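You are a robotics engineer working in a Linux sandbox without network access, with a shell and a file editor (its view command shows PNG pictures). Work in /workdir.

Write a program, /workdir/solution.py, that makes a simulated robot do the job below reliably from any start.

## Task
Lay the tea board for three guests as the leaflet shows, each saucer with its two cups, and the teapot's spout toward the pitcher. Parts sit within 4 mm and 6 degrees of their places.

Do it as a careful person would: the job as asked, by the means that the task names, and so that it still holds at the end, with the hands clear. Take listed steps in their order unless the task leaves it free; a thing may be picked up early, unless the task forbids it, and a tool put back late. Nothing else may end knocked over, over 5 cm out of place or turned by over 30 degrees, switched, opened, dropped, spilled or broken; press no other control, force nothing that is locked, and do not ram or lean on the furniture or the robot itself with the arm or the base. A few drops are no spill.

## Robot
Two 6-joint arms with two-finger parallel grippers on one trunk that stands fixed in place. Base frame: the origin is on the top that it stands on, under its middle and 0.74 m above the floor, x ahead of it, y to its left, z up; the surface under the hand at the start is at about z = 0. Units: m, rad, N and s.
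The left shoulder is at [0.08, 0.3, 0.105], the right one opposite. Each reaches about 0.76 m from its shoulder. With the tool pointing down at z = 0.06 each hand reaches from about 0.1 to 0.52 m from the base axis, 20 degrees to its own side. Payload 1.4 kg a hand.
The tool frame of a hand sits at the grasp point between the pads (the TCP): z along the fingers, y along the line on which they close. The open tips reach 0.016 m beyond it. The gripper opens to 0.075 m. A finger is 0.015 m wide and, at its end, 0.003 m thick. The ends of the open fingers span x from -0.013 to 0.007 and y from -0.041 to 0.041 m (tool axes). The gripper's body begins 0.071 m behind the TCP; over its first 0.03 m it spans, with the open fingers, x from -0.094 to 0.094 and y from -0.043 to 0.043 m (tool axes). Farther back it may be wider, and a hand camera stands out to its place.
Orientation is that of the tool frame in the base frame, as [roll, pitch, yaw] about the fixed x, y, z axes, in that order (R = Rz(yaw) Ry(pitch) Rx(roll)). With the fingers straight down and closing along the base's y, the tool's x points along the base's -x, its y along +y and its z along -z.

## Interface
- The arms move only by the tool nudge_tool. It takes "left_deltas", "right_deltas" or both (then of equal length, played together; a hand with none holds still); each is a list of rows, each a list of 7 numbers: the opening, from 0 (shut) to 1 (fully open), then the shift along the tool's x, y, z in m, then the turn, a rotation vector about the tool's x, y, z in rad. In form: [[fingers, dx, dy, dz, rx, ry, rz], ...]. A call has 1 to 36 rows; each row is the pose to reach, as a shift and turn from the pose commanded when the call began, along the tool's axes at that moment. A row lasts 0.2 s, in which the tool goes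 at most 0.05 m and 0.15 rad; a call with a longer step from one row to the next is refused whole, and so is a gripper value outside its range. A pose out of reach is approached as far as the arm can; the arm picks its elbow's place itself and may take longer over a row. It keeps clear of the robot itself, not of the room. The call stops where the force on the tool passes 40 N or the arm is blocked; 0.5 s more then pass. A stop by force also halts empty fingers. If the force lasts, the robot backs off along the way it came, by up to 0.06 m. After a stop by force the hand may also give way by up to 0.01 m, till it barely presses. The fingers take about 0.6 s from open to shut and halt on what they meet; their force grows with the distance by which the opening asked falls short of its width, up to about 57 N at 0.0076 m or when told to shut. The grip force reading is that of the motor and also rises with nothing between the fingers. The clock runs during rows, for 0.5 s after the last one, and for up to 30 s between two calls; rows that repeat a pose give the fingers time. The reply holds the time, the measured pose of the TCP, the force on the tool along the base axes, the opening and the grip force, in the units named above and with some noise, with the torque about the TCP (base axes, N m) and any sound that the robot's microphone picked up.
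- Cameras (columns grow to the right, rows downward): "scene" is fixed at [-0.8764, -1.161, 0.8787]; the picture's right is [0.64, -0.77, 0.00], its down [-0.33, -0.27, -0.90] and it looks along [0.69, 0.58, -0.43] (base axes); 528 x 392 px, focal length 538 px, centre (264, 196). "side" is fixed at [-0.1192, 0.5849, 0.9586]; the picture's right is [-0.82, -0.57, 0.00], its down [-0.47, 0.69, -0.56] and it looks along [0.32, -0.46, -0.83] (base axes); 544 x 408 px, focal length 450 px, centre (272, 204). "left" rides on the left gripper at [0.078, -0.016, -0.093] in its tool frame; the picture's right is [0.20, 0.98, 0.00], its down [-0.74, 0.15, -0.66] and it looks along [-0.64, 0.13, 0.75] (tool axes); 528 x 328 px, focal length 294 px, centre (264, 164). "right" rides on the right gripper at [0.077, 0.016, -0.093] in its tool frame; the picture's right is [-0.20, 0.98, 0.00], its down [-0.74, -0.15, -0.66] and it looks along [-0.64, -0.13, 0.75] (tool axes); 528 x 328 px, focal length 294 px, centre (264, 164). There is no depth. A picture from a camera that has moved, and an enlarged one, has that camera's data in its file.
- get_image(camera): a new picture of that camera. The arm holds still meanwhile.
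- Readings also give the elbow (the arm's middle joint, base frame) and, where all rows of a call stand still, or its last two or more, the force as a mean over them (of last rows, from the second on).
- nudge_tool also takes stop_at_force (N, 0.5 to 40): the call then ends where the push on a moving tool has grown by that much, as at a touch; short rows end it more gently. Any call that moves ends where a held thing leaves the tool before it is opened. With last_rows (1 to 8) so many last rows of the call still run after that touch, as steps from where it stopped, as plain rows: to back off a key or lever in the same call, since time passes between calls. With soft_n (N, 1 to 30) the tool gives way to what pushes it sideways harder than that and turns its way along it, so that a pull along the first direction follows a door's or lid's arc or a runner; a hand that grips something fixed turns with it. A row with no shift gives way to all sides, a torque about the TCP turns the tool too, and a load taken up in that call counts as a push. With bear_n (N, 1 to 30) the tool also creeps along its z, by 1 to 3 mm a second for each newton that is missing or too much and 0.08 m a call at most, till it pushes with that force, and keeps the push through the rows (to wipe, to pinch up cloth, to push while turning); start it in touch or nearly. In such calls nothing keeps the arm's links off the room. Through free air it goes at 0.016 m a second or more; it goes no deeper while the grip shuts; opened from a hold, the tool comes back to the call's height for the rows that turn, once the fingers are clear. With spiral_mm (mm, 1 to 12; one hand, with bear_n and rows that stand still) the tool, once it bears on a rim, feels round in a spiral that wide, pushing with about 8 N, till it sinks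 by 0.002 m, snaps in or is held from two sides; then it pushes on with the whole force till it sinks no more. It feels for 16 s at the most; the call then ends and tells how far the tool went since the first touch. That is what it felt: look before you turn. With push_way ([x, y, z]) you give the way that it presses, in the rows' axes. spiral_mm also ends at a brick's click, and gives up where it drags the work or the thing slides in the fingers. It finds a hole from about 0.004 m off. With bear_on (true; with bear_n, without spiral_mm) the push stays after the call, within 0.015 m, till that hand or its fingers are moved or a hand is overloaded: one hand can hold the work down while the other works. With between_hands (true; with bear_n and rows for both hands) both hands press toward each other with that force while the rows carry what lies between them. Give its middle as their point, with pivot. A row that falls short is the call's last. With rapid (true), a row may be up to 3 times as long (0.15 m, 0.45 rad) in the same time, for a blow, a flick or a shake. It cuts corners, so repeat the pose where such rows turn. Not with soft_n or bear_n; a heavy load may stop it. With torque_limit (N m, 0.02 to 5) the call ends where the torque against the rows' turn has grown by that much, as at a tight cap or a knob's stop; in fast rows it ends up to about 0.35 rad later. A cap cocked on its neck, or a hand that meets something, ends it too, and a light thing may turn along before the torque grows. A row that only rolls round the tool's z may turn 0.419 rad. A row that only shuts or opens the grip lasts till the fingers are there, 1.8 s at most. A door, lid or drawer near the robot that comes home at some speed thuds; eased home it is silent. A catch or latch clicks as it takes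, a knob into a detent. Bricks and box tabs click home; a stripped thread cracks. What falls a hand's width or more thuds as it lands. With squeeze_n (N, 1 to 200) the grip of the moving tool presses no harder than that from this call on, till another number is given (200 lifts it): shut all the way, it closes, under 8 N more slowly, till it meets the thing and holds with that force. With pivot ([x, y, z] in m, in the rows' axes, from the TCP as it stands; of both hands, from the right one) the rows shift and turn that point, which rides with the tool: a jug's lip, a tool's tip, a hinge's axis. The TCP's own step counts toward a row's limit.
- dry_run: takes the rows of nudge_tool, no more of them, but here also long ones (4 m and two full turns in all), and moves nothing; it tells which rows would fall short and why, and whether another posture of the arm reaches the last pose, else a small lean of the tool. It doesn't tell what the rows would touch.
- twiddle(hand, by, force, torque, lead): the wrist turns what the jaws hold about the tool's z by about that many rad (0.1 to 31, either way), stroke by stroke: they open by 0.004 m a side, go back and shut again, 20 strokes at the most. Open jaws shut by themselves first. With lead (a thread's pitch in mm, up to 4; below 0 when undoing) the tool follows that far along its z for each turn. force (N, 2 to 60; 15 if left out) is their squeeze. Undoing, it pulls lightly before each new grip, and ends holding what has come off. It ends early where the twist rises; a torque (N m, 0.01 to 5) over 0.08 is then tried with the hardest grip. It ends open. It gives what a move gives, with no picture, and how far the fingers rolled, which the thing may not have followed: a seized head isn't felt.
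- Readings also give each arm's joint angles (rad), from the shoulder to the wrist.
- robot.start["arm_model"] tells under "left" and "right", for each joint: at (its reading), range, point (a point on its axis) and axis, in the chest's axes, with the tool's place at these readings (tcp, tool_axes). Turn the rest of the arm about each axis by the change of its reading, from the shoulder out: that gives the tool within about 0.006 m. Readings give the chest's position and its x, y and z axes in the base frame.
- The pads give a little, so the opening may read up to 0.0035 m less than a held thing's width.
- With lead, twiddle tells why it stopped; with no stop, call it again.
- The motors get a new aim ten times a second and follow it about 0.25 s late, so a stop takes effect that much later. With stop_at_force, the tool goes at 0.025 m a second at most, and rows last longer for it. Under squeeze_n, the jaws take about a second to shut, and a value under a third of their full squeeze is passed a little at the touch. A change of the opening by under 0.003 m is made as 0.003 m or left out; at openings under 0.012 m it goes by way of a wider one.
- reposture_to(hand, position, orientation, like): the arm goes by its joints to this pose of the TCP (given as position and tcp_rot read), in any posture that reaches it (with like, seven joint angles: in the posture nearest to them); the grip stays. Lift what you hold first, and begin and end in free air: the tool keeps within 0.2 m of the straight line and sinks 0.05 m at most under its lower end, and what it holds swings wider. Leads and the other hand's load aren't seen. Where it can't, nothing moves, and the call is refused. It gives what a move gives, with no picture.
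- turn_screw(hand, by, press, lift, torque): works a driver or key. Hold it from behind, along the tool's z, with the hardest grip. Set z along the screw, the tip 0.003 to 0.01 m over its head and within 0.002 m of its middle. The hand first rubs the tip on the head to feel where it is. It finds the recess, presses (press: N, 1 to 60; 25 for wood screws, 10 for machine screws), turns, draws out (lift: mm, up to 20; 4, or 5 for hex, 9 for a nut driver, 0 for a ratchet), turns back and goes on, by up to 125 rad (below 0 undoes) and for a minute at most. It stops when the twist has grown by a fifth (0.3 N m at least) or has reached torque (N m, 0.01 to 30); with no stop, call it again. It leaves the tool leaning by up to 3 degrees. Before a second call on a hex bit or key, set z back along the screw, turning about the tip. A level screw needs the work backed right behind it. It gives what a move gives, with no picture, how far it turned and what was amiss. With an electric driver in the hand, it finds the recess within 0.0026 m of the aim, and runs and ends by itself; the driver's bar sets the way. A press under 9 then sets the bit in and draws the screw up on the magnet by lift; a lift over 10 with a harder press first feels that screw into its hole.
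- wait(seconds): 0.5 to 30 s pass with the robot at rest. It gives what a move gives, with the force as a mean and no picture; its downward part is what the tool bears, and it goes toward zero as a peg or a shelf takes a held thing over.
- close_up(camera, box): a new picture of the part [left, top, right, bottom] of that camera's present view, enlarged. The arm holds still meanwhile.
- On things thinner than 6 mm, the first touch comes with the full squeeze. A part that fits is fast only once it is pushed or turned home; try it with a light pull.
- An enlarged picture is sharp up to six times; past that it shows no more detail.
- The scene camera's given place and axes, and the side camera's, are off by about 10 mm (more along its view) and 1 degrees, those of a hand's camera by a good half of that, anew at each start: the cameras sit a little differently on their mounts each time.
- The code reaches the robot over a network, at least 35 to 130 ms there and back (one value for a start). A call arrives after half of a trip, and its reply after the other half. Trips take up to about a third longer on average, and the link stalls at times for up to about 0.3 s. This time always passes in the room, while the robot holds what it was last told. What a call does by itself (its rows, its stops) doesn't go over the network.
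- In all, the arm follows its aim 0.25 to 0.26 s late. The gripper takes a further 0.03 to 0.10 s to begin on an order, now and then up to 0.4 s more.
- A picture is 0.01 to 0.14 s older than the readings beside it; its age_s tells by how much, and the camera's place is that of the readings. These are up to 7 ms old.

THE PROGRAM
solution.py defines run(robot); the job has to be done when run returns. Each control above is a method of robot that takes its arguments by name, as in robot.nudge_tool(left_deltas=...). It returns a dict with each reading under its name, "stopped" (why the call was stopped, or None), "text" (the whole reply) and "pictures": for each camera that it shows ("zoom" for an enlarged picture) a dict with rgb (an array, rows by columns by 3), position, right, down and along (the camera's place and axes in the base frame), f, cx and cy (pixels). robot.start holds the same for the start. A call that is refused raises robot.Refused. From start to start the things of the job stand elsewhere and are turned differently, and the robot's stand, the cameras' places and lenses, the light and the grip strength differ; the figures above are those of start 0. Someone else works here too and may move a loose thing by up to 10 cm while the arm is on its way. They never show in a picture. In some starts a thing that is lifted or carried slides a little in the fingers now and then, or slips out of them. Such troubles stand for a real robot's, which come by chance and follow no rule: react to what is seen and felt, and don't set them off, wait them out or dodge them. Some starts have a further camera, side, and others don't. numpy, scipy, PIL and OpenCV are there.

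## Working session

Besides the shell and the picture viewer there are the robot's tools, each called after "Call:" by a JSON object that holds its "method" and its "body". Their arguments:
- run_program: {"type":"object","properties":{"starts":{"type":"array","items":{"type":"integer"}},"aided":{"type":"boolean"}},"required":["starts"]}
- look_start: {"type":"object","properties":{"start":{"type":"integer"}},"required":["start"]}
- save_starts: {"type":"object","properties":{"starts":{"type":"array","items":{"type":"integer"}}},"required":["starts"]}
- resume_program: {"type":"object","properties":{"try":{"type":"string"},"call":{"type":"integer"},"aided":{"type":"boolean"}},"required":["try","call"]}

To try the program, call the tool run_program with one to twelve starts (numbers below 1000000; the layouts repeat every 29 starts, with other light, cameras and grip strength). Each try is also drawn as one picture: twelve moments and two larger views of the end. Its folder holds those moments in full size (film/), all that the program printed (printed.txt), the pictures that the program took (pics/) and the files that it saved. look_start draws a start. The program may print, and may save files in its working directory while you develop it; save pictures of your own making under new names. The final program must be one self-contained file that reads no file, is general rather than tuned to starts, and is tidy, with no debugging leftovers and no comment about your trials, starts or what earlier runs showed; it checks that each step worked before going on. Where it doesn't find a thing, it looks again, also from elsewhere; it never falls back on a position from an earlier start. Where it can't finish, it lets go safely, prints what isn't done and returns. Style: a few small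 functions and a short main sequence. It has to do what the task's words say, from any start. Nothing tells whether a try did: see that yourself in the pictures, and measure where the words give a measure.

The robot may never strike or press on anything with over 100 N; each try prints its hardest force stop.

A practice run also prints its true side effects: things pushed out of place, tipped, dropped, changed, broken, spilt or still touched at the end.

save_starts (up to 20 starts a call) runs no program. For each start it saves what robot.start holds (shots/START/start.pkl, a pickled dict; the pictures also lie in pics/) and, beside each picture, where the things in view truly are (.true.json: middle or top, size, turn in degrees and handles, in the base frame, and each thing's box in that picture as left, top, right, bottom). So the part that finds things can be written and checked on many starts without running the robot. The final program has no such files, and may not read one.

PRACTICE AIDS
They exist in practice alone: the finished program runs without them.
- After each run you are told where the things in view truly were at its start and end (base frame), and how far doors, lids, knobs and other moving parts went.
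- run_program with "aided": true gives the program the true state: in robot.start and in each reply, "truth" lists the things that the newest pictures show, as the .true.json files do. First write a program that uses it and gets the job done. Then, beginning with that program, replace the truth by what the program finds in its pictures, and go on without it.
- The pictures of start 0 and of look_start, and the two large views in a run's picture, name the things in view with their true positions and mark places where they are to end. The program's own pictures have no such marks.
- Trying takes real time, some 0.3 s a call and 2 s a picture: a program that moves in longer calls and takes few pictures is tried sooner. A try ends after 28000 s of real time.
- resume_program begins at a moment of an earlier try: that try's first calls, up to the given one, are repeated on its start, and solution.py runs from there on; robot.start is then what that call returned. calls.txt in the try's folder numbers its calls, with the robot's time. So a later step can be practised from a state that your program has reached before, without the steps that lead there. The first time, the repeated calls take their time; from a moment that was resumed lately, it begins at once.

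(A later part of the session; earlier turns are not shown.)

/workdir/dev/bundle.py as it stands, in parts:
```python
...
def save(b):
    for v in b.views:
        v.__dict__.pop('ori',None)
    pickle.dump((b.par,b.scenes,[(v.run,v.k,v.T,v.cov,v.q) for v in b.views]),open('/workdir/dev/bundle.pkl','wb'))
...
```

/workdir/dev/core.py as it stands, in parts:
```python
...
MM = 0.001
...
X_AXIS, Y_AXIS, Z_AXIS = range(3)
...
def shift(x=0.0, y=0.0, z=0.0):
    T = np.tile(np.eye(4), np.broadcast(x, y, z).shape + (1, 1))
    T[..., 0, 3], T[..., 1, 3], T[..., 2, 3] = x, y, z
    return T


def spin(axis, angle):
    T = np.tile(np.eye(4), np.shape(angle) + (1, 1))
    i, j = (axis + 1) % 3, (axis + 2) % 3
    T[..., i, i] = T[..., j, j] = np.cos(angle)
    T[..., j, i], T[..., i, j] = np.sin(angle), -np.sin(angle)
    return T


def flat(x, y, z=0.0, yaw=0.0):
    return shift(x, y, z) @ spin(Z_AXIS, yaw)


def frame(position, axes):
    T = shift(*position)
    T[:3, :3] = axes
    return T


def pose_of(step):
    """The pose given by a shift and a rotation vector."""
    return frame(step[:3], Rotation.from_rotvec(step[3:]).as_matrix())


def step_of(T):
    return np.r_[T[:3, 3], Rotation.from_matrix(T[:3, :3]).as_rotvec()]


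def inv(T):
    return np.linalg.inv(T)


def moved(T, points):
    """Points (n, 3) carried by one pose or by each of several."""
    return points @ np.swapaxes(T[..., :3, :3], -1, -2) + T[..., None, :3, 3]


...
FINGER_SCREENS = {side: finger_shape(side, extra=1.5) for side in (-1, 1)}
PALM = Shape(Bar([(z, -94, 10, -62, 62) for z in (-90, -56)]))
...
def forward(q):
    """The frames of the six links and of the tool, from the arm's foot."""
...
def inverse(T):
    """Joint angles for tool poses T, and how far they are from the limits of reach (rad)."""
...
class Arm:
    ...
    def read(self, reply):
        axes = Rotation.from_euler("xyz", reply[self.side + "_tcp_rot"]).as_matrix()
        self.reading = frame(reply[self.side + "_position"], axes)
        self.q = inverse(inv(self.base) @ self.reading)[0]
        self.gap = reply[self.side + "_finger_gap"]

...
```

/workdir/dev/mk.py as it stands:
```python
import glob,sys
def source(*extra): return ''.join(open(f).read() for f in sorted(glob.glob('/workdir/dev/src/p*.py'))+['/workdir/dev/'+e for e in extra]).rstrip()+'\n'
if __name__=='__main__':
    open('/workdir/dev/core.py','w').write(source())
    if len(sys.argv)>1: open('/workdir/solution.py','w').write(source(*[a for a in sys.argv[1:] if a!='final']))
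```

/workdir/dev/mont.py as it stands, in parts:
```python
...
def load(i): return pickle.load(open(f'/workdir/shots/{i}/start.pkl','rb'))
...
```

```bash
cd /workdir/dev; python - <<'E'
import pickle,numpy as np
from core import *
np.set_printoptions(precision=1,suppress=True,linewidth=200)
for s in (0,):
    L=pickle.load(open(f'/workdir/runs/016_start{s}/log.pkl','rb')); q=L[0][2]; prev=None
    for k,l in enumerate(L[:26]+L[-18:]):
        A,B=forward(l[2])[6],forward(l[3])[6]
        print(l[0],'step',(A[:3,3]-prev)*1e3 if prev is not None else '','err',(B[:3,3]-A[:3,3])*1e3,step_of(inv(A)@B)[3:]*1e3,'q',(l[3]-l[2])*1e3,'J',(np.delete(np.array(l[4]),2)-np.delete(np.array(L[0][4]),2)-(l[3]-L[0][3]))*1e3); prev=A[:3,3]
E
sed -n 1,14p /workdir/runs/016_start0/calls.txt | cut -c1-300; ls /workdir/runs/016_start0
```

```text
go step  err [-0.7  0.  -0.3] [ 3.6 12.   4.1] q [  1.5   7.9 -11.5  14.8  -6.    4.7] J [0. 0. 0. 0. 0. 0.]
hold step [0. 0. 0.] err [-0.7 -0.1 -0.3] [ 3.6 12.   4.1] q [  1.3   8.  -11.6  14.8  -5.9   4.5] J [ 0.3 -0.1  0.1 -0.  -0.1  0.2]
hold step [0. 0. 0.] err [-0.8 -0.1 -0.3] [ 3.6 12.   4.1] q [  1.2   7.7 -11.1  14.7  -5.9   4.4] J [ 2.3  0.3 -0.3  0.  -0.1  0.3]
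ramp step [-0.8  2.1 -2.2] err [-1.  -0.6 -0.2] [3.1 5.6 1.4] q [-0.6  1.6 -2.7  6.1 -3.7  0.5] J [-0.8  0.3  1.2 -1.3 -0.3  3.3]
ramp step [-0.8  2.1 -2.2] err [ 0.1 -0.8  1.5] [ 6.7 -1.9  0.5] q [ 0.8 -1.5 -3.8  2.3 -6.7  1.4] J [-10.2   2.4  -0.7  -0.6  -0.3  -5.6]
ramp step [-0.9  2.1 -2.2] err [ 0.4 -0.8  1.1] [ 6.1 -1.4  1.4] q [ 0.7  0.4 -4.7  2.  -6.1  2.2] J [-15.1   0.5   0.2   0.8   0.1 -13.5]
ramp step [-0.9  2.1 -2.2] err [ 0.5 -1.1  1.1] [ 3.7 -2.9 -1.3] q [-0.9 -0.  -3.8  0.5 -2.9 -1.9] J [-18.5   1.9   0.3   0.3   0.9 -10.4]
ramp step [-0.9  2.1 -2.2] err [-0.9 -0.3 -0.1] [ 5.   1.6 -0.2] q [ 1.  -2.6  3.3  0.  -5.5  0.6] J [-28.4   1.5   0.2  -0.2  -1.5 -22.9]
ramp step [-0.9  2.1 -2.1] err [-0.3 -1.2  1.1] [ 9.6 -3.9 -3. ] q [ 1.1 -5.1  2.7 -2.9 -9.4 -1.5] J [-35.5   1.   -0.1  -0.3  -0.6 -25.7]
ramp step [-1.   2.1 -2.1] err [ 0.6 -1.7  0.8] [ 8.7 -3.6 -1.9] q [-0.1 -0.8 -1.6 -2.3 -8.1 -1.6] J [-37.3   0.8   1.1  -1.9   0.1 -28.7]
ramp step [-1.   2.1 -2.1] err [ 0.5 -1.2  0.3] [ 9.  -4.2 -2.7] q [ 1.1 -1.9  1.8 -5.3 -8.8 -1.1] J [-46.6   1.9  -2.3   1.1   1.8 -37.2]
ramp step [ 1.  -2.1  2.1] err [-0.5 -0.1 -1.2] [0.9 3.3 1.1] q [-0.   1.   2.7 -0.5 -1.3  0.8] J [-38.4  -0.1  -0.1  -0.7  -1.7 -36.1]
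ramp step [ 1.  -2.1  2.1] err [ 0.1  1.3 -1.4] [1.9 4.9 2.9] q [ 4.5  3.3  0.4  0.5 -4.2  6.6] J [-39.9   2.6  -2.9   1.3   1.2 -36.9]
ramp step [ 0.9 -2.1  2.1] err [-0.   1.5 -1.5] [-1.4  7.5  3.7] q [ 3.5  5.4 -2.2  4.1 -0.9  6.2] J [-32.9   1.5  -1.2   0.7   0.9 -32.5]
ramp step [ 0.9 -2.1  2.2] err [-0.5  1.6 -1.8] [-5.4  4.   5.3] q [ 1.2  1.2  4.8 -1.3  4.4  5.9] J [-22.6   1.7  -1.2   1.1  -1.4 -27.2]
ramp step [ 0.9 -2.1  2.2] err [-1.   1.8 -1.8] [-2.3  7.5  5.2] q [ 3.   1.8  3.   2.7 -0.   7.4] J [-19.5   1.1  -2.5   1.1   1.  -23.6]
ramp step [ 0.9 -2.1  2.2] err [-0.2  1.7 -1.6] [-1.6  7.1  4.2] q [ 3.7  4.1 -0.5  3.4 -0.9  7. ] J [-15.1   1.8  -2.9   2.4   0.9 -17.3]
ramp step [ 0.8 -2.1  2.2] err [-0.4  2.  -1.5] [-2.2  9.5  5.1] q [ 4.2  5.5 -3.3  7.2 -1.   8.2] J [ -9.7   1.4  -0.2  -0.5   1.  -11.4]
ramp step [ 0.8 -2.1  2.2] err [-0.8  2.1 -1.4] [-3.6 10.   4.2] q [ 3.7  4.4 -2.4  8.2  0.5  6.7] J [-4.1  2.5 -2.1 -0.4 -1.5 -5. ]
ramp step [ 0.8 -2.1  2.3] err [-0.5  0.9 -1.2] [-4.4  4.4  6.9] q [-0.4  1.9  1.   2.2  3.8  6.1] J [10.   2.  -2.5  1.6  0.2  3.6]
ramp step [ 0.8 -2.1  2.3] err [-0.3  1.3 -0.9] [-2.7  4.8  6.1] q [ 1.7  2.4 -0.6  3.3  1.2  7.2] J [12.8  1.6 -0.9  0.5  0.8  7.5]
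ramp step [ 0.8 -2.1  2.3] err [-0.5  1.1 -0.5] [-3.3  4.1  3.5] q [ 1.   1.1 -0.5  4.   2.1  4.1] J [19.5  0.8 -2.  -1.2 -1.1 18.6]
ramp step [ 0.7 -2.1  2.3] err [-0.8  1.3 -1. ] [-3.5  5.4  3.6] q [1.3 1.1 1.1 3.7 2.  4.5] J [26.2  1.8 -1.5  0.1  0.  24.3]
ramp step [ 0.7 -2.1  2.3] err [-0.7  2.1 -1.6] [-5.3  6.7  2.9] q [3.  1.8 1.9 3.7 2.7 5.1] J [27.6  2.1 -1.3  2.1  1.3 30.6]
ramp step [ 0.7 -2.1  2.3] err [-0.3  2.  -1.6] [-6.1  7.8  0.5] q [ 3.   4.2 -1.2  5.7  3.2  2.6] J [33.5  0.8 -2.2  1.1 -0.3 39.1]
ramp step [ 0.7 -2.1  2.4] err [ 0.   1.1 -0.9] [-7.5  7.   0.8] q [ 0.2  6.2 -6.5  8.6  6.1  0.5] J [44.4  0.8 -1.   1.2 -0.1 50.3]
new step [ -8.   16.4 -21.4] err [ 1.8 -1.8  2.1] [ 2.5 -9.2 -4.8] q [-2.5 -0.1 -6.  -3.3 -0.1 -6.4] J [-0.9  1.5  2.1 -1.4  0.1 13.9]
int step [-1.8  1.8 -2.1] err [ 1.3 -1.   1.2] [ 2.3 -4.4 -2.2] q [-0.8  1.6 -5.6 -0.7 -1.3 -2.7] J [-9.1  0.7 -1.3 -1.2 -0.8 -6.3]
int step [ 0.5 -0.8  0.9] err [ 1.2 -1.1  0.5] [ 4.  -1.6  2.1] q [-0.7  3.8 -6.1  0.2 -3.4  1.6] J [-5.5  2.3 -2.4  0.5  0.1 -6.7]
int step [0.1 0.1 0.7] err [ 1.  -1.7 -0.2] [4.6 1.2 1.9] q [-1.7  6.  -6.7  1.3 -4.   0.2] J [-4.4  2.2 -2.3  0.3  0.6  3.8]
int step [0.2 0.5 0.7] err [ 1.3 -1.2 -0.3] [ 4.4  4.  -0.2] q [  0.1   9.1 -10.8   5.   -5.   -0.3] J [-9.3  1.3  0.2 -0.3 -1.   3. ]
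int step [-0.3 -0.5  0.1] err [ 0.3 -1.3 -0.8] [ 1.8  3.8 -0.4] q [-2.1  5.6 -4.5  2.5 -1.5 -2.6] J [-1.2  0.9 -2.2  0.9  0.5  4.8]
new step [ 9.5 -0.6  8. ] err [-0.6 -0.3 -1.7] [-0.2  8.8  1.8] q [-0.8  5.7 -2.5  5.6 -0.8  0.5] J [-15.5   1.1  -1.    1.3   0.3   3.6]
int step [0.6 0.3 1.7] err [ 0.3 -0.7 -1.3] [2.3 5.5 1. ] q [-0.3  6.5 -4.4  3.1 -3.   0.3] J [-18.7   1.   -0.7   0.4  -0.4   4.3]
int step [-1.   0.5 -0.5] err [ 1.  -0.9 -0.6] [4.8 2.3 0.2] q [ 0.7  5.8 -5.3  1.  -5.4  0.7] J [-19.3   0.4  -1.6  -0.1   1.9   3.7]
int step [-0.7  0.2 -0.7] err [ 0.6 -1.3  0.4] [2.6 1.  2. ] q [-2.1  4.4 -7.2  3.5 -1.8  0.1] J [-11.5   1.2  -1.6   0.3  -1.1   4.7]
int step [ 0.3  0.5 -1. ] err [ 0.2 -1.5  1. ] [1.5 0.8 2.1] q [-3.3  2.9 -7.6  5.5 -0.1 -0.9] J [-15.1   1.3  -2.1   0.9  -0.2   5.1]
int step [ 0.4  0.2 -0.6] err [-0.7 -0.3  0.6] [1.  4.5 1.2] q [-0.7  2.  -6.2  8.6 -1.3  0.3] J [-22.9   0.7   0.   -1.3   2.7   2.9]
new step [-7.4 -7.3 -1. ] err [0.8 0.1 0.5] [ 1.9  0.4 -3.1] q [ 2.1  3.  -5.6  2.5 -2.8 -1.2] J [23.6  0.4  0.  -1.2 -0.7  3.7]
int step [-0.8 -0.1 -0.5] err [ 0.8  0.1 -0.3] [ 4.7  3.7 -4.4] q [ 3.9  5.2 -6.1  3.6 -6.9 -1. ] J [25.8  0.3 -0.1  0.2  0.4  2.3]
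int step [ 0.1 -0.1  0.7] err [-0.4 -1.1 -1.2] [ 4.6  5.  -1.1] q [-0.6  3.4 -0.6  1.5 -5.1 -2. ] J [37.2  2.2 -1.   0.4 -0.4  3.4]
int step [1.2 1.2 0.9] err [ 0.3 -1.2 -0.3] [ 3.8  1.4 -1.5] q [-1.   3.2 -3.2  0.8 -3.6 -2.5] J [29.   0.7  0.1 -1.1 -0.1  2.9]
int step [-0.7  0.1 -1. ] err [ 0.4 -1.3 -0.2] [ 3.1 -0.3 -1.9] q [-1.5  1.9 -1.5 -1.1 -2.3 -3.2] J [29.2  1.7 -0.2  0.2  0.2  3.2]
int step [-0.   0.  -0.1] err [ 0.3 -1.3 -0.2] [ 2.3 -1.9 -2.3] q [-2.1  0.3  1.  -3.5 -1.1 -4. ] J [29.2  2.1 -1.1  0.7  0.1  3.3]
1 6.4 s nudge_tool
2 7.1 s nudge_tool
3 8.7 s nudge_tool
4 9.5 s nudge_tool
5 10.3 s nudge_tool
6 11.0 s nudge_tool
7 11.8 s nudge_tool
8 12.6 s nudge_tool
9 13.3 s nudge_tool
10 14.1 s nudge_tool
11 14.8 s nudge_tool
12 15.6 s nudge_tool
13 16.4 s nudge_tool
14 17.1 s nudge_tool
calls.txt
film
film.png
log.pkl
pics
printed.txt
solution.py
```

```bash
cd /workdir/dev; cat > probe_servo.py <<'E'


import pickle
def run(robot):
    base = shift(0.06, 0.3); LOG = []; st = {}
    def rd(r): return frame(r["left_position"], Rotation.from_euler("xyz", r["left_tcp_rot"]).as_matrix())
    st["aim"] = rd(robot.start)
    ik = lambda T: inverse(inv(base) @ T)[0]
    def send(T, tag, **kw):
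        r = robot.nudge_tool(left_deltas=[[1.0, *step_of(inv(st["aim"]) @ P)] for P in T], **kw); st["aim"] = T[-1]
        LOG.append((tag, r["time"], T[-1], rd(r), robot.get_image(camera="left")["pictures"]["left"]))
    q0 = ik(st["aim"]); P = flat(0.36, 0.08, 0.07, -0.6) @ spin(Y_AXIS, np.pi - 0.15)
    send(base @ forward(np.linspace(q0, ik(shift(z=0.05) @ P), 20)[1:])[:, 6], "go"); send([shift(z=z) @ P for z in (0.03, 0.015, 0.005, 0)], "go")
    for k in range(3): send([P], "zero")
    for k in range(6): P = shift(y=0.00002) @ P; send([P], "tiny")
    for k in range(10): P = shift(y=0.0005) @ P; send([P], "y")
    for k in range(10): P = shift(z=-0.001) @ P; send([P] * 3, "z3")
    for k in range(8): P = shift(z=-0.001) @ P; send([shift(z=z * MM) @ P for z in (0.8, 0.6, 0.4, 0.2, 0)], "slow")
    pickle.dump(LOG, open("log.pkl", "wb"))
E
python mk.py probe_servo.py
```

```text
(no output)
```

Call:
{"method": "run_program", "body": {"starts": [0], "aided": true}}

```text
start 0: the program ran to its end; ended at 47 s after 78 calls; force stops 0; side effects: none; picture: runs/017_start0/film.png
truly, at the start (base frame, m): drip pan middle [0.109, -0.139, 0.015], turned -58.0 degrees; bamboo grate middle [0.347, -0.286, 0.009], turned -87.0 degrees; clay teapot middle [0.453, -0.303, 0.031], turned -87.0 degrees; teapot infuser middle [0.221, -0.316, 0.024], turned -46.0 degrees; clay lid middle [0.455, -0.476, 0.016], turned 39.0 degrees; sharing pitcher middle [0.631, -0.267, 0.033], turned 41.0 degrees; copper strainer middle [0.569, -0.358, 0.01], turned -78.0 degrees; tool block middle [0.226, -0.484, 0.025], turned -129.0 degrees; bamboo scoop middle [0.541, 0.027, 0.006], turned -14.0 degrees; pot brush middle [0.541, -0.134, 0.006], turned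 -160.0 degrees; green oblong saucer middle [0.193, 0.207, 0.008], turned -120.0 degrees; green tasting cup middle [0.611, 0.285, 0.015], turned 112.0 degrees; green aroma cup middle [0.387, 0.404, 0.025], turned -120.0 degrees; white oblong saucer middle [0.518, 0.293, 0.008], turned 106.0 degrees; white tasting cup middle [0.369, 0.326, 0.015], turned 76.0 degrees; white aroma cup middle [0.624, 0.404, 0.025], turned 13.0 degrees
truly, at the end (base frame, m): drip pan middle [0.109, -0.139, 0.015], turned -58.0 degrees; bamboo grate middle [0.347, -0.286, 0.009], turned -87.0 degrees; clay teapot middle [0.453, -0.303, 0.031], turned -87.0 degrees; teapot infuser middle [0.221, -0.316, 0.024], turned -46.0 degrees; clay lid middle [0.455, -0.476, 0.016], turned 39.0 degrees; sharing pitcher middle [0.631, -0.267, 0.033], turned 41.0 degrees; copper strainer middle [0.569, -0.358, 0.01], turned -78.0 degrees; tool block middle [0.226, -0.484, 0.025], turned -129.0 degrees; bamboo scoop middle [0.541, 0.027, 0.006], turned -14.0 degrees; pot brush middle [0.541, -0.134, 0.006], turned -160.0 degrees; green oblong saucer middle [0.193, 0.207, 0.008], turned -120.0 degrees; green tasting cup middle [0.611, 0.285, 0.015], turned 112.0 degrees; green aroma cup middle [0.387, 0.404, 0.025], turned -120.0 degrees; white oblong saucer middle [0.518, 0.293, 0.008], turned 106.0 degrees; white tasting cup middle [0.369, 0.326, 0.015], turned 76.0 degrees; white aroma cup middle [0.624, 0.404, 0.025], turned 13.0 degrees
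```

```bash
cd /workdir/dev; cat > s8.py <<'E'
import pickle,numpy as np,sys
from core import *
np.set_printoptions(precision=2,suppress=True,linewidth=200,floatmode='fixed',sign=' ')
L=pickle.load(open(sys.argv[1],'rb'))[1:]
cam=lambda p: frame(p['position'],Rotation.from_matrix(np.transpose([p['right'],p['down'],p['along']])).as_matrix())
p0=L[0][4]; C0=cam(p0); M=inv(L[0][3])@C0; K=np.array([[p0['f'],0,p0['cx']-.5],[0,p0['f'],p0['cy']-.5],[0,0,1]])
g=lambda p: cv2.GaussianBlur(cv2.cvtColor(p['rgb'],cv2.COLOR_RGB2GRAY),(0,0),1)
a=g(p0); mask=np.zeros_like(a); mask[10:-10,10:-10]=1
for s in(-1,1):
    for l in FINGER_SCREENS[s].lumps+PALM.lumps:
        X=moved(inv(M)@shift(y=s*.0375),l); X=X[X[:,2]>.01]; cv2.fillConvexPoly(mask,cv2.convexHull((X[:,:2]/X[:,2:]*K[0,0]+K[:2,2]).astype('i4')),0)
u=cv2.goodFeaturesToTrack(a,500,0.003,8,mask=cv2.erode(mask,np.ones((31,31))))
ray=np.c_[(u[:,0]-K[:2,2])/K[0,0],np.ones(len(u))]@C0[:3,:3].T; X=C0[:3,3]+ray*((0.022-C0[2,3])/ray[:,2])[:,None]
v=u.copy(); last=np.zeros((3,3))
for tag,t,aim,rd,p in L:
    v,ok,_=cv2.calcOpticalFlowPyrLK(a,g(p),u,v.copy(),winSize=(25,25),maxLevel=2,flags=cv2.OPTFLOW_USE_INITIAL_FLOW)
    B=inv(C0); r=cv2.Rodrigues(B[:3,:3])[0]; tt=B[:3,3:].copy()
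    _,r,tt,inl=cv2.solvePnPRansac(X,v[:,0].astype(float),K,None,r,tt,True,reprojectionError=0.7)
    T=inv(pose_of(np.r_[tt[:,0],r[:,0]]))@inv(M)
    now=np.array([(aim-L[0][2])[:3,3],(rd-L[0][3])[:3,3],(T-L[0][3])[:3,3]])*1e3
    print(tag.ljust(5),'cmd',now[0],'read',now[1],'seen',now[2],'seen-read',now[2]-now[1],len(inl),'campic',((cam(p)@inv(M))-rd)[:3,3]*1e3)
E
python s8.py /workdir/runs/017_start0/log.pkl
```

```text
go    cmd [ 0.00  0.00  0.00] read [ 0.00  0.00  0.00] seen [-0.00  0.00  0.00] seen-read [-0.00  0.00  0.00] 10 campic [ 0.00  0.00  0.00]Traceback (most recent call last):
  File "/workdir/dev/s8.py", line 21, in <module>
    print(tag.ljust(5),'cmd',now[0],'read',now[1],'seen',now[2],'seen-read',now[2]-now[1],len(inl),'campic',((cam(p)@inv(M))-rd)[:3,3]*1e3)
                                                                                          ~~~^^^^^
TypeError: object of type 'NoneType' has no len()
```

```bash
cd /workdir/dev; python - <<'E'
s=open('s8.py').read()
a=s.index('u=cv2.goodFeat')
s=s[:a]+'''mask=cv2.erode(mask,np.ones((41,41)))
from PIL import Image; Image.fromarray(np.hstack([p0['rgb'],L[-1][4]['rgb']*(mask[...,None]>0)])).save('a.png')
u=np.argwhere(mask)[::200,::-1].astype(float)
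ray=np.c_[(u-K[:2,2])/K[0,0],np.ones(len(u))]@C0[:3,:3].T; X=C0[:3,3]+ray*((0.022-C0[2,3])/ray[:,2])[:,None]
hp=lambda im:(lambda f:cv2.GaussianBlur(f,(0,0),1)-cv2.GaussianBlur(f,(0,0),6))(np.log(im.astype('f4')+10))
a=hp(a)
for tag,t,aim,rd,p in L:
    Y=moved(inv(cam(p)),X); H=cv2.findHomography(Y[:,:2]/Y[:,2:]*K[0,0]+K[:2,2],u)[0].astype('f4')
    cc,H=cv2.findTransformECC(hp(g(p)),a,H,cv2.MOTION_HOMOGRAPHY,(3,100,1e-7),mask,1)
    v=cv2.perspectiveTransform(u[None],np.linalg.inv(H))[0]
    B=inv(C0); _,r,tt=cv2.solvePnP(X,v,K,None,cv2.Rodrigues(B[:3,:3])[0],B[:3,3:].copy(),True)
    T=inv(pose_of(np.r_[tt[:,0],r[:,0]]))@inv(M)
    now=np.array([(aim-L[0][2])[:3,3],(rd-L[0][3])[:3,3],(T-L[0][3])[:3,3]])*1e3
    print(tag.ljust(5),'cmd',now[0],'read',now[1],'seen',now[2],'seen-read',now[2]-now[1],round(cc,2),'campic',((cam(p)@inv(M))-rd)[:3,3]*1e3)
'''
open('s8.py','w').write(s)
E
python s8.py /workdir/runs/017_start0/log.pkl
```

```text
go    cmd [ 0.00  0.00  0.00] read [ 0.00  0.00  0.00] seen [ 0.00 -0.00 -0.00] seen-read [ 0.00 -0.00 -0.00] 1.0 campic [ 0.00  0.00  0.00]
zero  cmd [ 0.00  0.00  0.00] read [ 0.00  0.00  0.00] seen [-0.02  0.01 -0.08] seen-read [-0.02  0.01 -0.08] 0.98 campic [-0.01  0.02 -0.02]
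zero  cmd [ 0.00  0.00  0.00] read [-0.10  0.00 -0.10] seen [-0.06  0.02 -0.12] seen-read [ 0.04  0.02 -0.02] 0.98 campic [ 0.08  0.12 -0.03]
zero  cmd [ 0.00  0.00  0.00] read [-0.10  0.00 -0.10] seen [-0.09  0.05 -0.16] seen-read [ 0.01  0.05 -0.06] 0.99 campic [ 0.07  0.13 -0.05]
tiny  cmd [ 0.00  0.02  0.00] read [-0.10  0.10 -0.20] seen [-0.09  0.08 -0.24] seen-read [ 0.01 -0.02 -0.04] 0.98 campic [ 0.06  0.04  0.04]
tiny  cmd [ 0.00  0.04  0.00] read [-0.10  0.10 -0.20] seen [-0.11  0.12 -0.30] seen-read [-0.01  0.02 -0.10] 0.98 campic [ 0.05  0.04  0.03]
tiny  cmd [ 0.00  0.06  0.00] read [-0.10  0.10 -0.30] seen [-0.13  0.14 -0.36] seen-read [-0.03  0.04 -0.06] 0.98 campic [-0.05  0.05  0.02]
tiny  cmd [ 0.00  0.08  0.00] read [-0.10  0.10 -0.30] seen [-0.15  0.14 -0.39] seen-read [-0.05  0.04 -0.09] 0.98 campic [-0.06  0.06  0.01]
tiny  cmd [ 0.00  0.10  0.00] read [-0.20  0.10 -0.30] seen [-0.16  0.18 -0.42] seen-read [ 0.04  0.08 -0.12] 0.98 campic [ 0.03  0.06  0.00]
tiny  cmd [ 0.00  0.12  0.00] read [-0.20  0.10 -0.40] seen [-0.18  0.19 -0.47] seen-read [ 0.02  0.09 -0.07] 0.98 campic [ 0.03  0.07 -0.01]
y     cmd [ 0.00  0.62  0.00] read [-0.40  0.90 -1.10] seen [-0.78  0.57 -1.49] seen-read [-0.38 -0.33 -0.39] 0.98 campic [-0.05  0.26 -0.08]
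y     cmd [ 0.00  1.12  0.00] read [-0.50  0.90 -1.20] seen [-0.80  0.65 -1.56] seen-read [-0.30 -0.25 -0.36] 0.98 campic [ 0.04  0.28  0.01]
y     cmd [ 0.00  1.62  0.00] read [-0.20  2.40 -2.30] seen [-0.62  1.93 -2.72] seen-read [-0.42 -0.47 -0.42] 0.98 campic [ 0.10  0.10  0.12]
y     cmd [ 0.00  2.12  0.00] read [-0.30  2.40 -2.30] seen [-0.62  1.99 -2.75] seen-read [-0.32 -0.41 -0.45] 0.98 campic [ 0.20  0.21  0.11]
y     cmd [ 0.00  2.62  0.00] read [-0.60  3.00 -3.30] seen [-1.20  2.63 -3.80] seen-read [-0.60 -0.37 -0.50] 0.97 campic [ 0.00  0.12  0.26]
y     cmd [ 0.00  3.12  0.00] read [ 0.20  3.90 -3.20] seen [-0.57  3.57 -3.74] seen-read [-0.77 -0.33 -0.54] 0.97 campic [ 0.01 -0.01  0.04]
y     cmd [ 0.00  3.62  0.00] read [-0.20  4.30 -3.10] seen [-0.84  4.23 -3.66] seen-read [-0.64 -0.07 -0.56] 0.97 campic [ 0.05  0.46 -0.01]
y     cmd [ 0.00  4.12  0.00] read [-0.40  5.40 -2.90] seen [-1.16  4.98 -3.51] seen-read [-0.76 -0.42 -0.61] 0.97 campic [-0.25 -0.02 -0.02]
y     cmd [ 0.00  4.62  0.00] read [-0.40  5.50 -2.90] seen [-1.15  5.03 -3.52] seen-read [-0.75 -0.47 -0.62] 0.97 campic [-0.25 -0.12 -0.02]
y     cmd [ 0.00  5.12  0.00] read [-0.40  5.50 -2.90] seen [-1.17  5.07 -3.48] seen-read [-0.77 -0.43 -0.58] 0.97 campic [-0.25 -0.11 -0.02]
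z3    cmd [ 0.00  5.12 -1.00] read [ 0.00  5.50 -3.30] seen [-0.76  5.08 -3.79] seen-read [-0.76 -0.42 -0.49] 0.97 campic [-0.25 -0.06  0.00]
z3    cmd [ 0.00  5.12 -2.00] read [-0.40  6.00 -4.70] seen [-0.99  6.00 -5.11] seen-read [-0.59  0.00 -0.41] 0.97 campic [-0.10 -0.08  0.16]
z3    cmd [ 0.00  5.12 -3.00] read [ 0.00  6.00 -4.90] seen [-0.64  5.88 -5.17] seen-read [-0.64 -0.12 -0.27] 0.97 campic [-0.01  0.11  0.16]
z3    cmd [ 0.00  5.12 -4.00] read [ 0.10  6.00 -6.10] seen [-0.39  6.10 -6.19] seen-read [-0.49  0.10 -0.09] 0.96 campic [ 0.09  0.11  0.10]
z3    cmd [ 0.00  5.12 -5.00] read [-0.10  5.80 -6.80] seen [-0.44  6.11 -6.79] seen-read [-0.34  0.31  0.01] 0.96 campic [ 0.09 -0.15  0.23]
z3    cmd [ 0.00  5.12 -6.00] read [ 0.10  6.00 -7.40] seen [-0.31  6.07 -7.40] seen-read [-0.41  0.07  0.00] 0.96 campic [-0.16  0.05  0.28]
z3    cmd [ 0.00  5.12 -7.00] read [-0.70  6.50 -9.70] seen [-1.29  6.79 -9.86] seen-read [-0.59  0.29 -0.16] 0.95 campic [-0.01  0.02  0.19]
z3    cmd [ 0.00  5.12 -8.00] read [-0.20  6.10 -9.30] seen [-0.86  6.55 -9.52] seen-read [-0.66  0.45 -0.22] 0.95 campic [ 0.09  0.34 -0.12]
z3    cmd [ 0.00  5.12 -9.00] read [  0.50   6.10 -10.20] seen [ -0.05   6.10 -10.38] seen-read [-0.55 -0.00 -0.18] 0.95 campic [ 0.05 -0.10 -0.19]
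z3    cmd [  0.00   5.12 -10.00] read [  0.50   6.10 -10.30] seen [ -0.08   6.14 -10.46] seen-read [-0.58  0.04 -0.16] 0.95 campic [ 0.03 -0.09 -0.21]
slow  cmd [  0.00   5.12 -11.00] read [  0.20   6.60 -12.10] seen [ -0.55   6.71 -12.09] seen-read [-0.75  0.11  0.01] 0.95 campic [ 0.35 -0.11  0.18]
slow  cmd [  0.00   5.12 -12.00] read [  1.00   6.00 -13.80] seen [  0.28   6.41 -13.58] seen-read [-0.72  0.41  0.22] 0.94 campic [-0.12  0.15  0.17]
slow  cmd [  0.00   5.12 -13.00] read [  1.00   5.40 -14.50] seen [  0.61   6.19 -14.44] seen-read [-0.39  0.79  0.06] 0.94 campic [-0.25  0.06  0.28]
slow  cmd [  0.00   5.12 -14.00] read [  0.50   6.00 -15.90] seen [ -0.02   6.62 -15.96] seen-read [-0.52  0.62 -0.06] 0.93 campic [-0.14  0.17  0.24]
slow  cmd [  0.00   5.12 -15.00] read [  1.50   5.50 -16.60] seen [  0.71   6.15 -16.66] seen-read [-0.79  0.65 -0.06] 0.93 campic [-0.09  0.20  0.12]
slow  cmd [  0.00   5.12 -16.00] read [  0.80   5.90 -17.90] seen [  0.22   6.49 -17.99] seen-read [-0.58  0.59 -0.09] 0.92 campic [ 0.06 -0.13  0.04]
slow  cmd [  0.00   5.12 -17.00] read [  0.70   5.80 -18.00] seen [  0.21   6.48 -18.09] seen-read [-0.49  0.68 -0.09] 0.92 campic [ 0.03 -0.16  0.02]
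slow  cmd [  0.00   5.12 -18.00] read [  1.00   5.80 -19.80] seen [  0.16   6.62 -19.84] seen-read [-0.84  0.82 -0.04] 0.92 campic [-0.16  0.39 -0.09]
```

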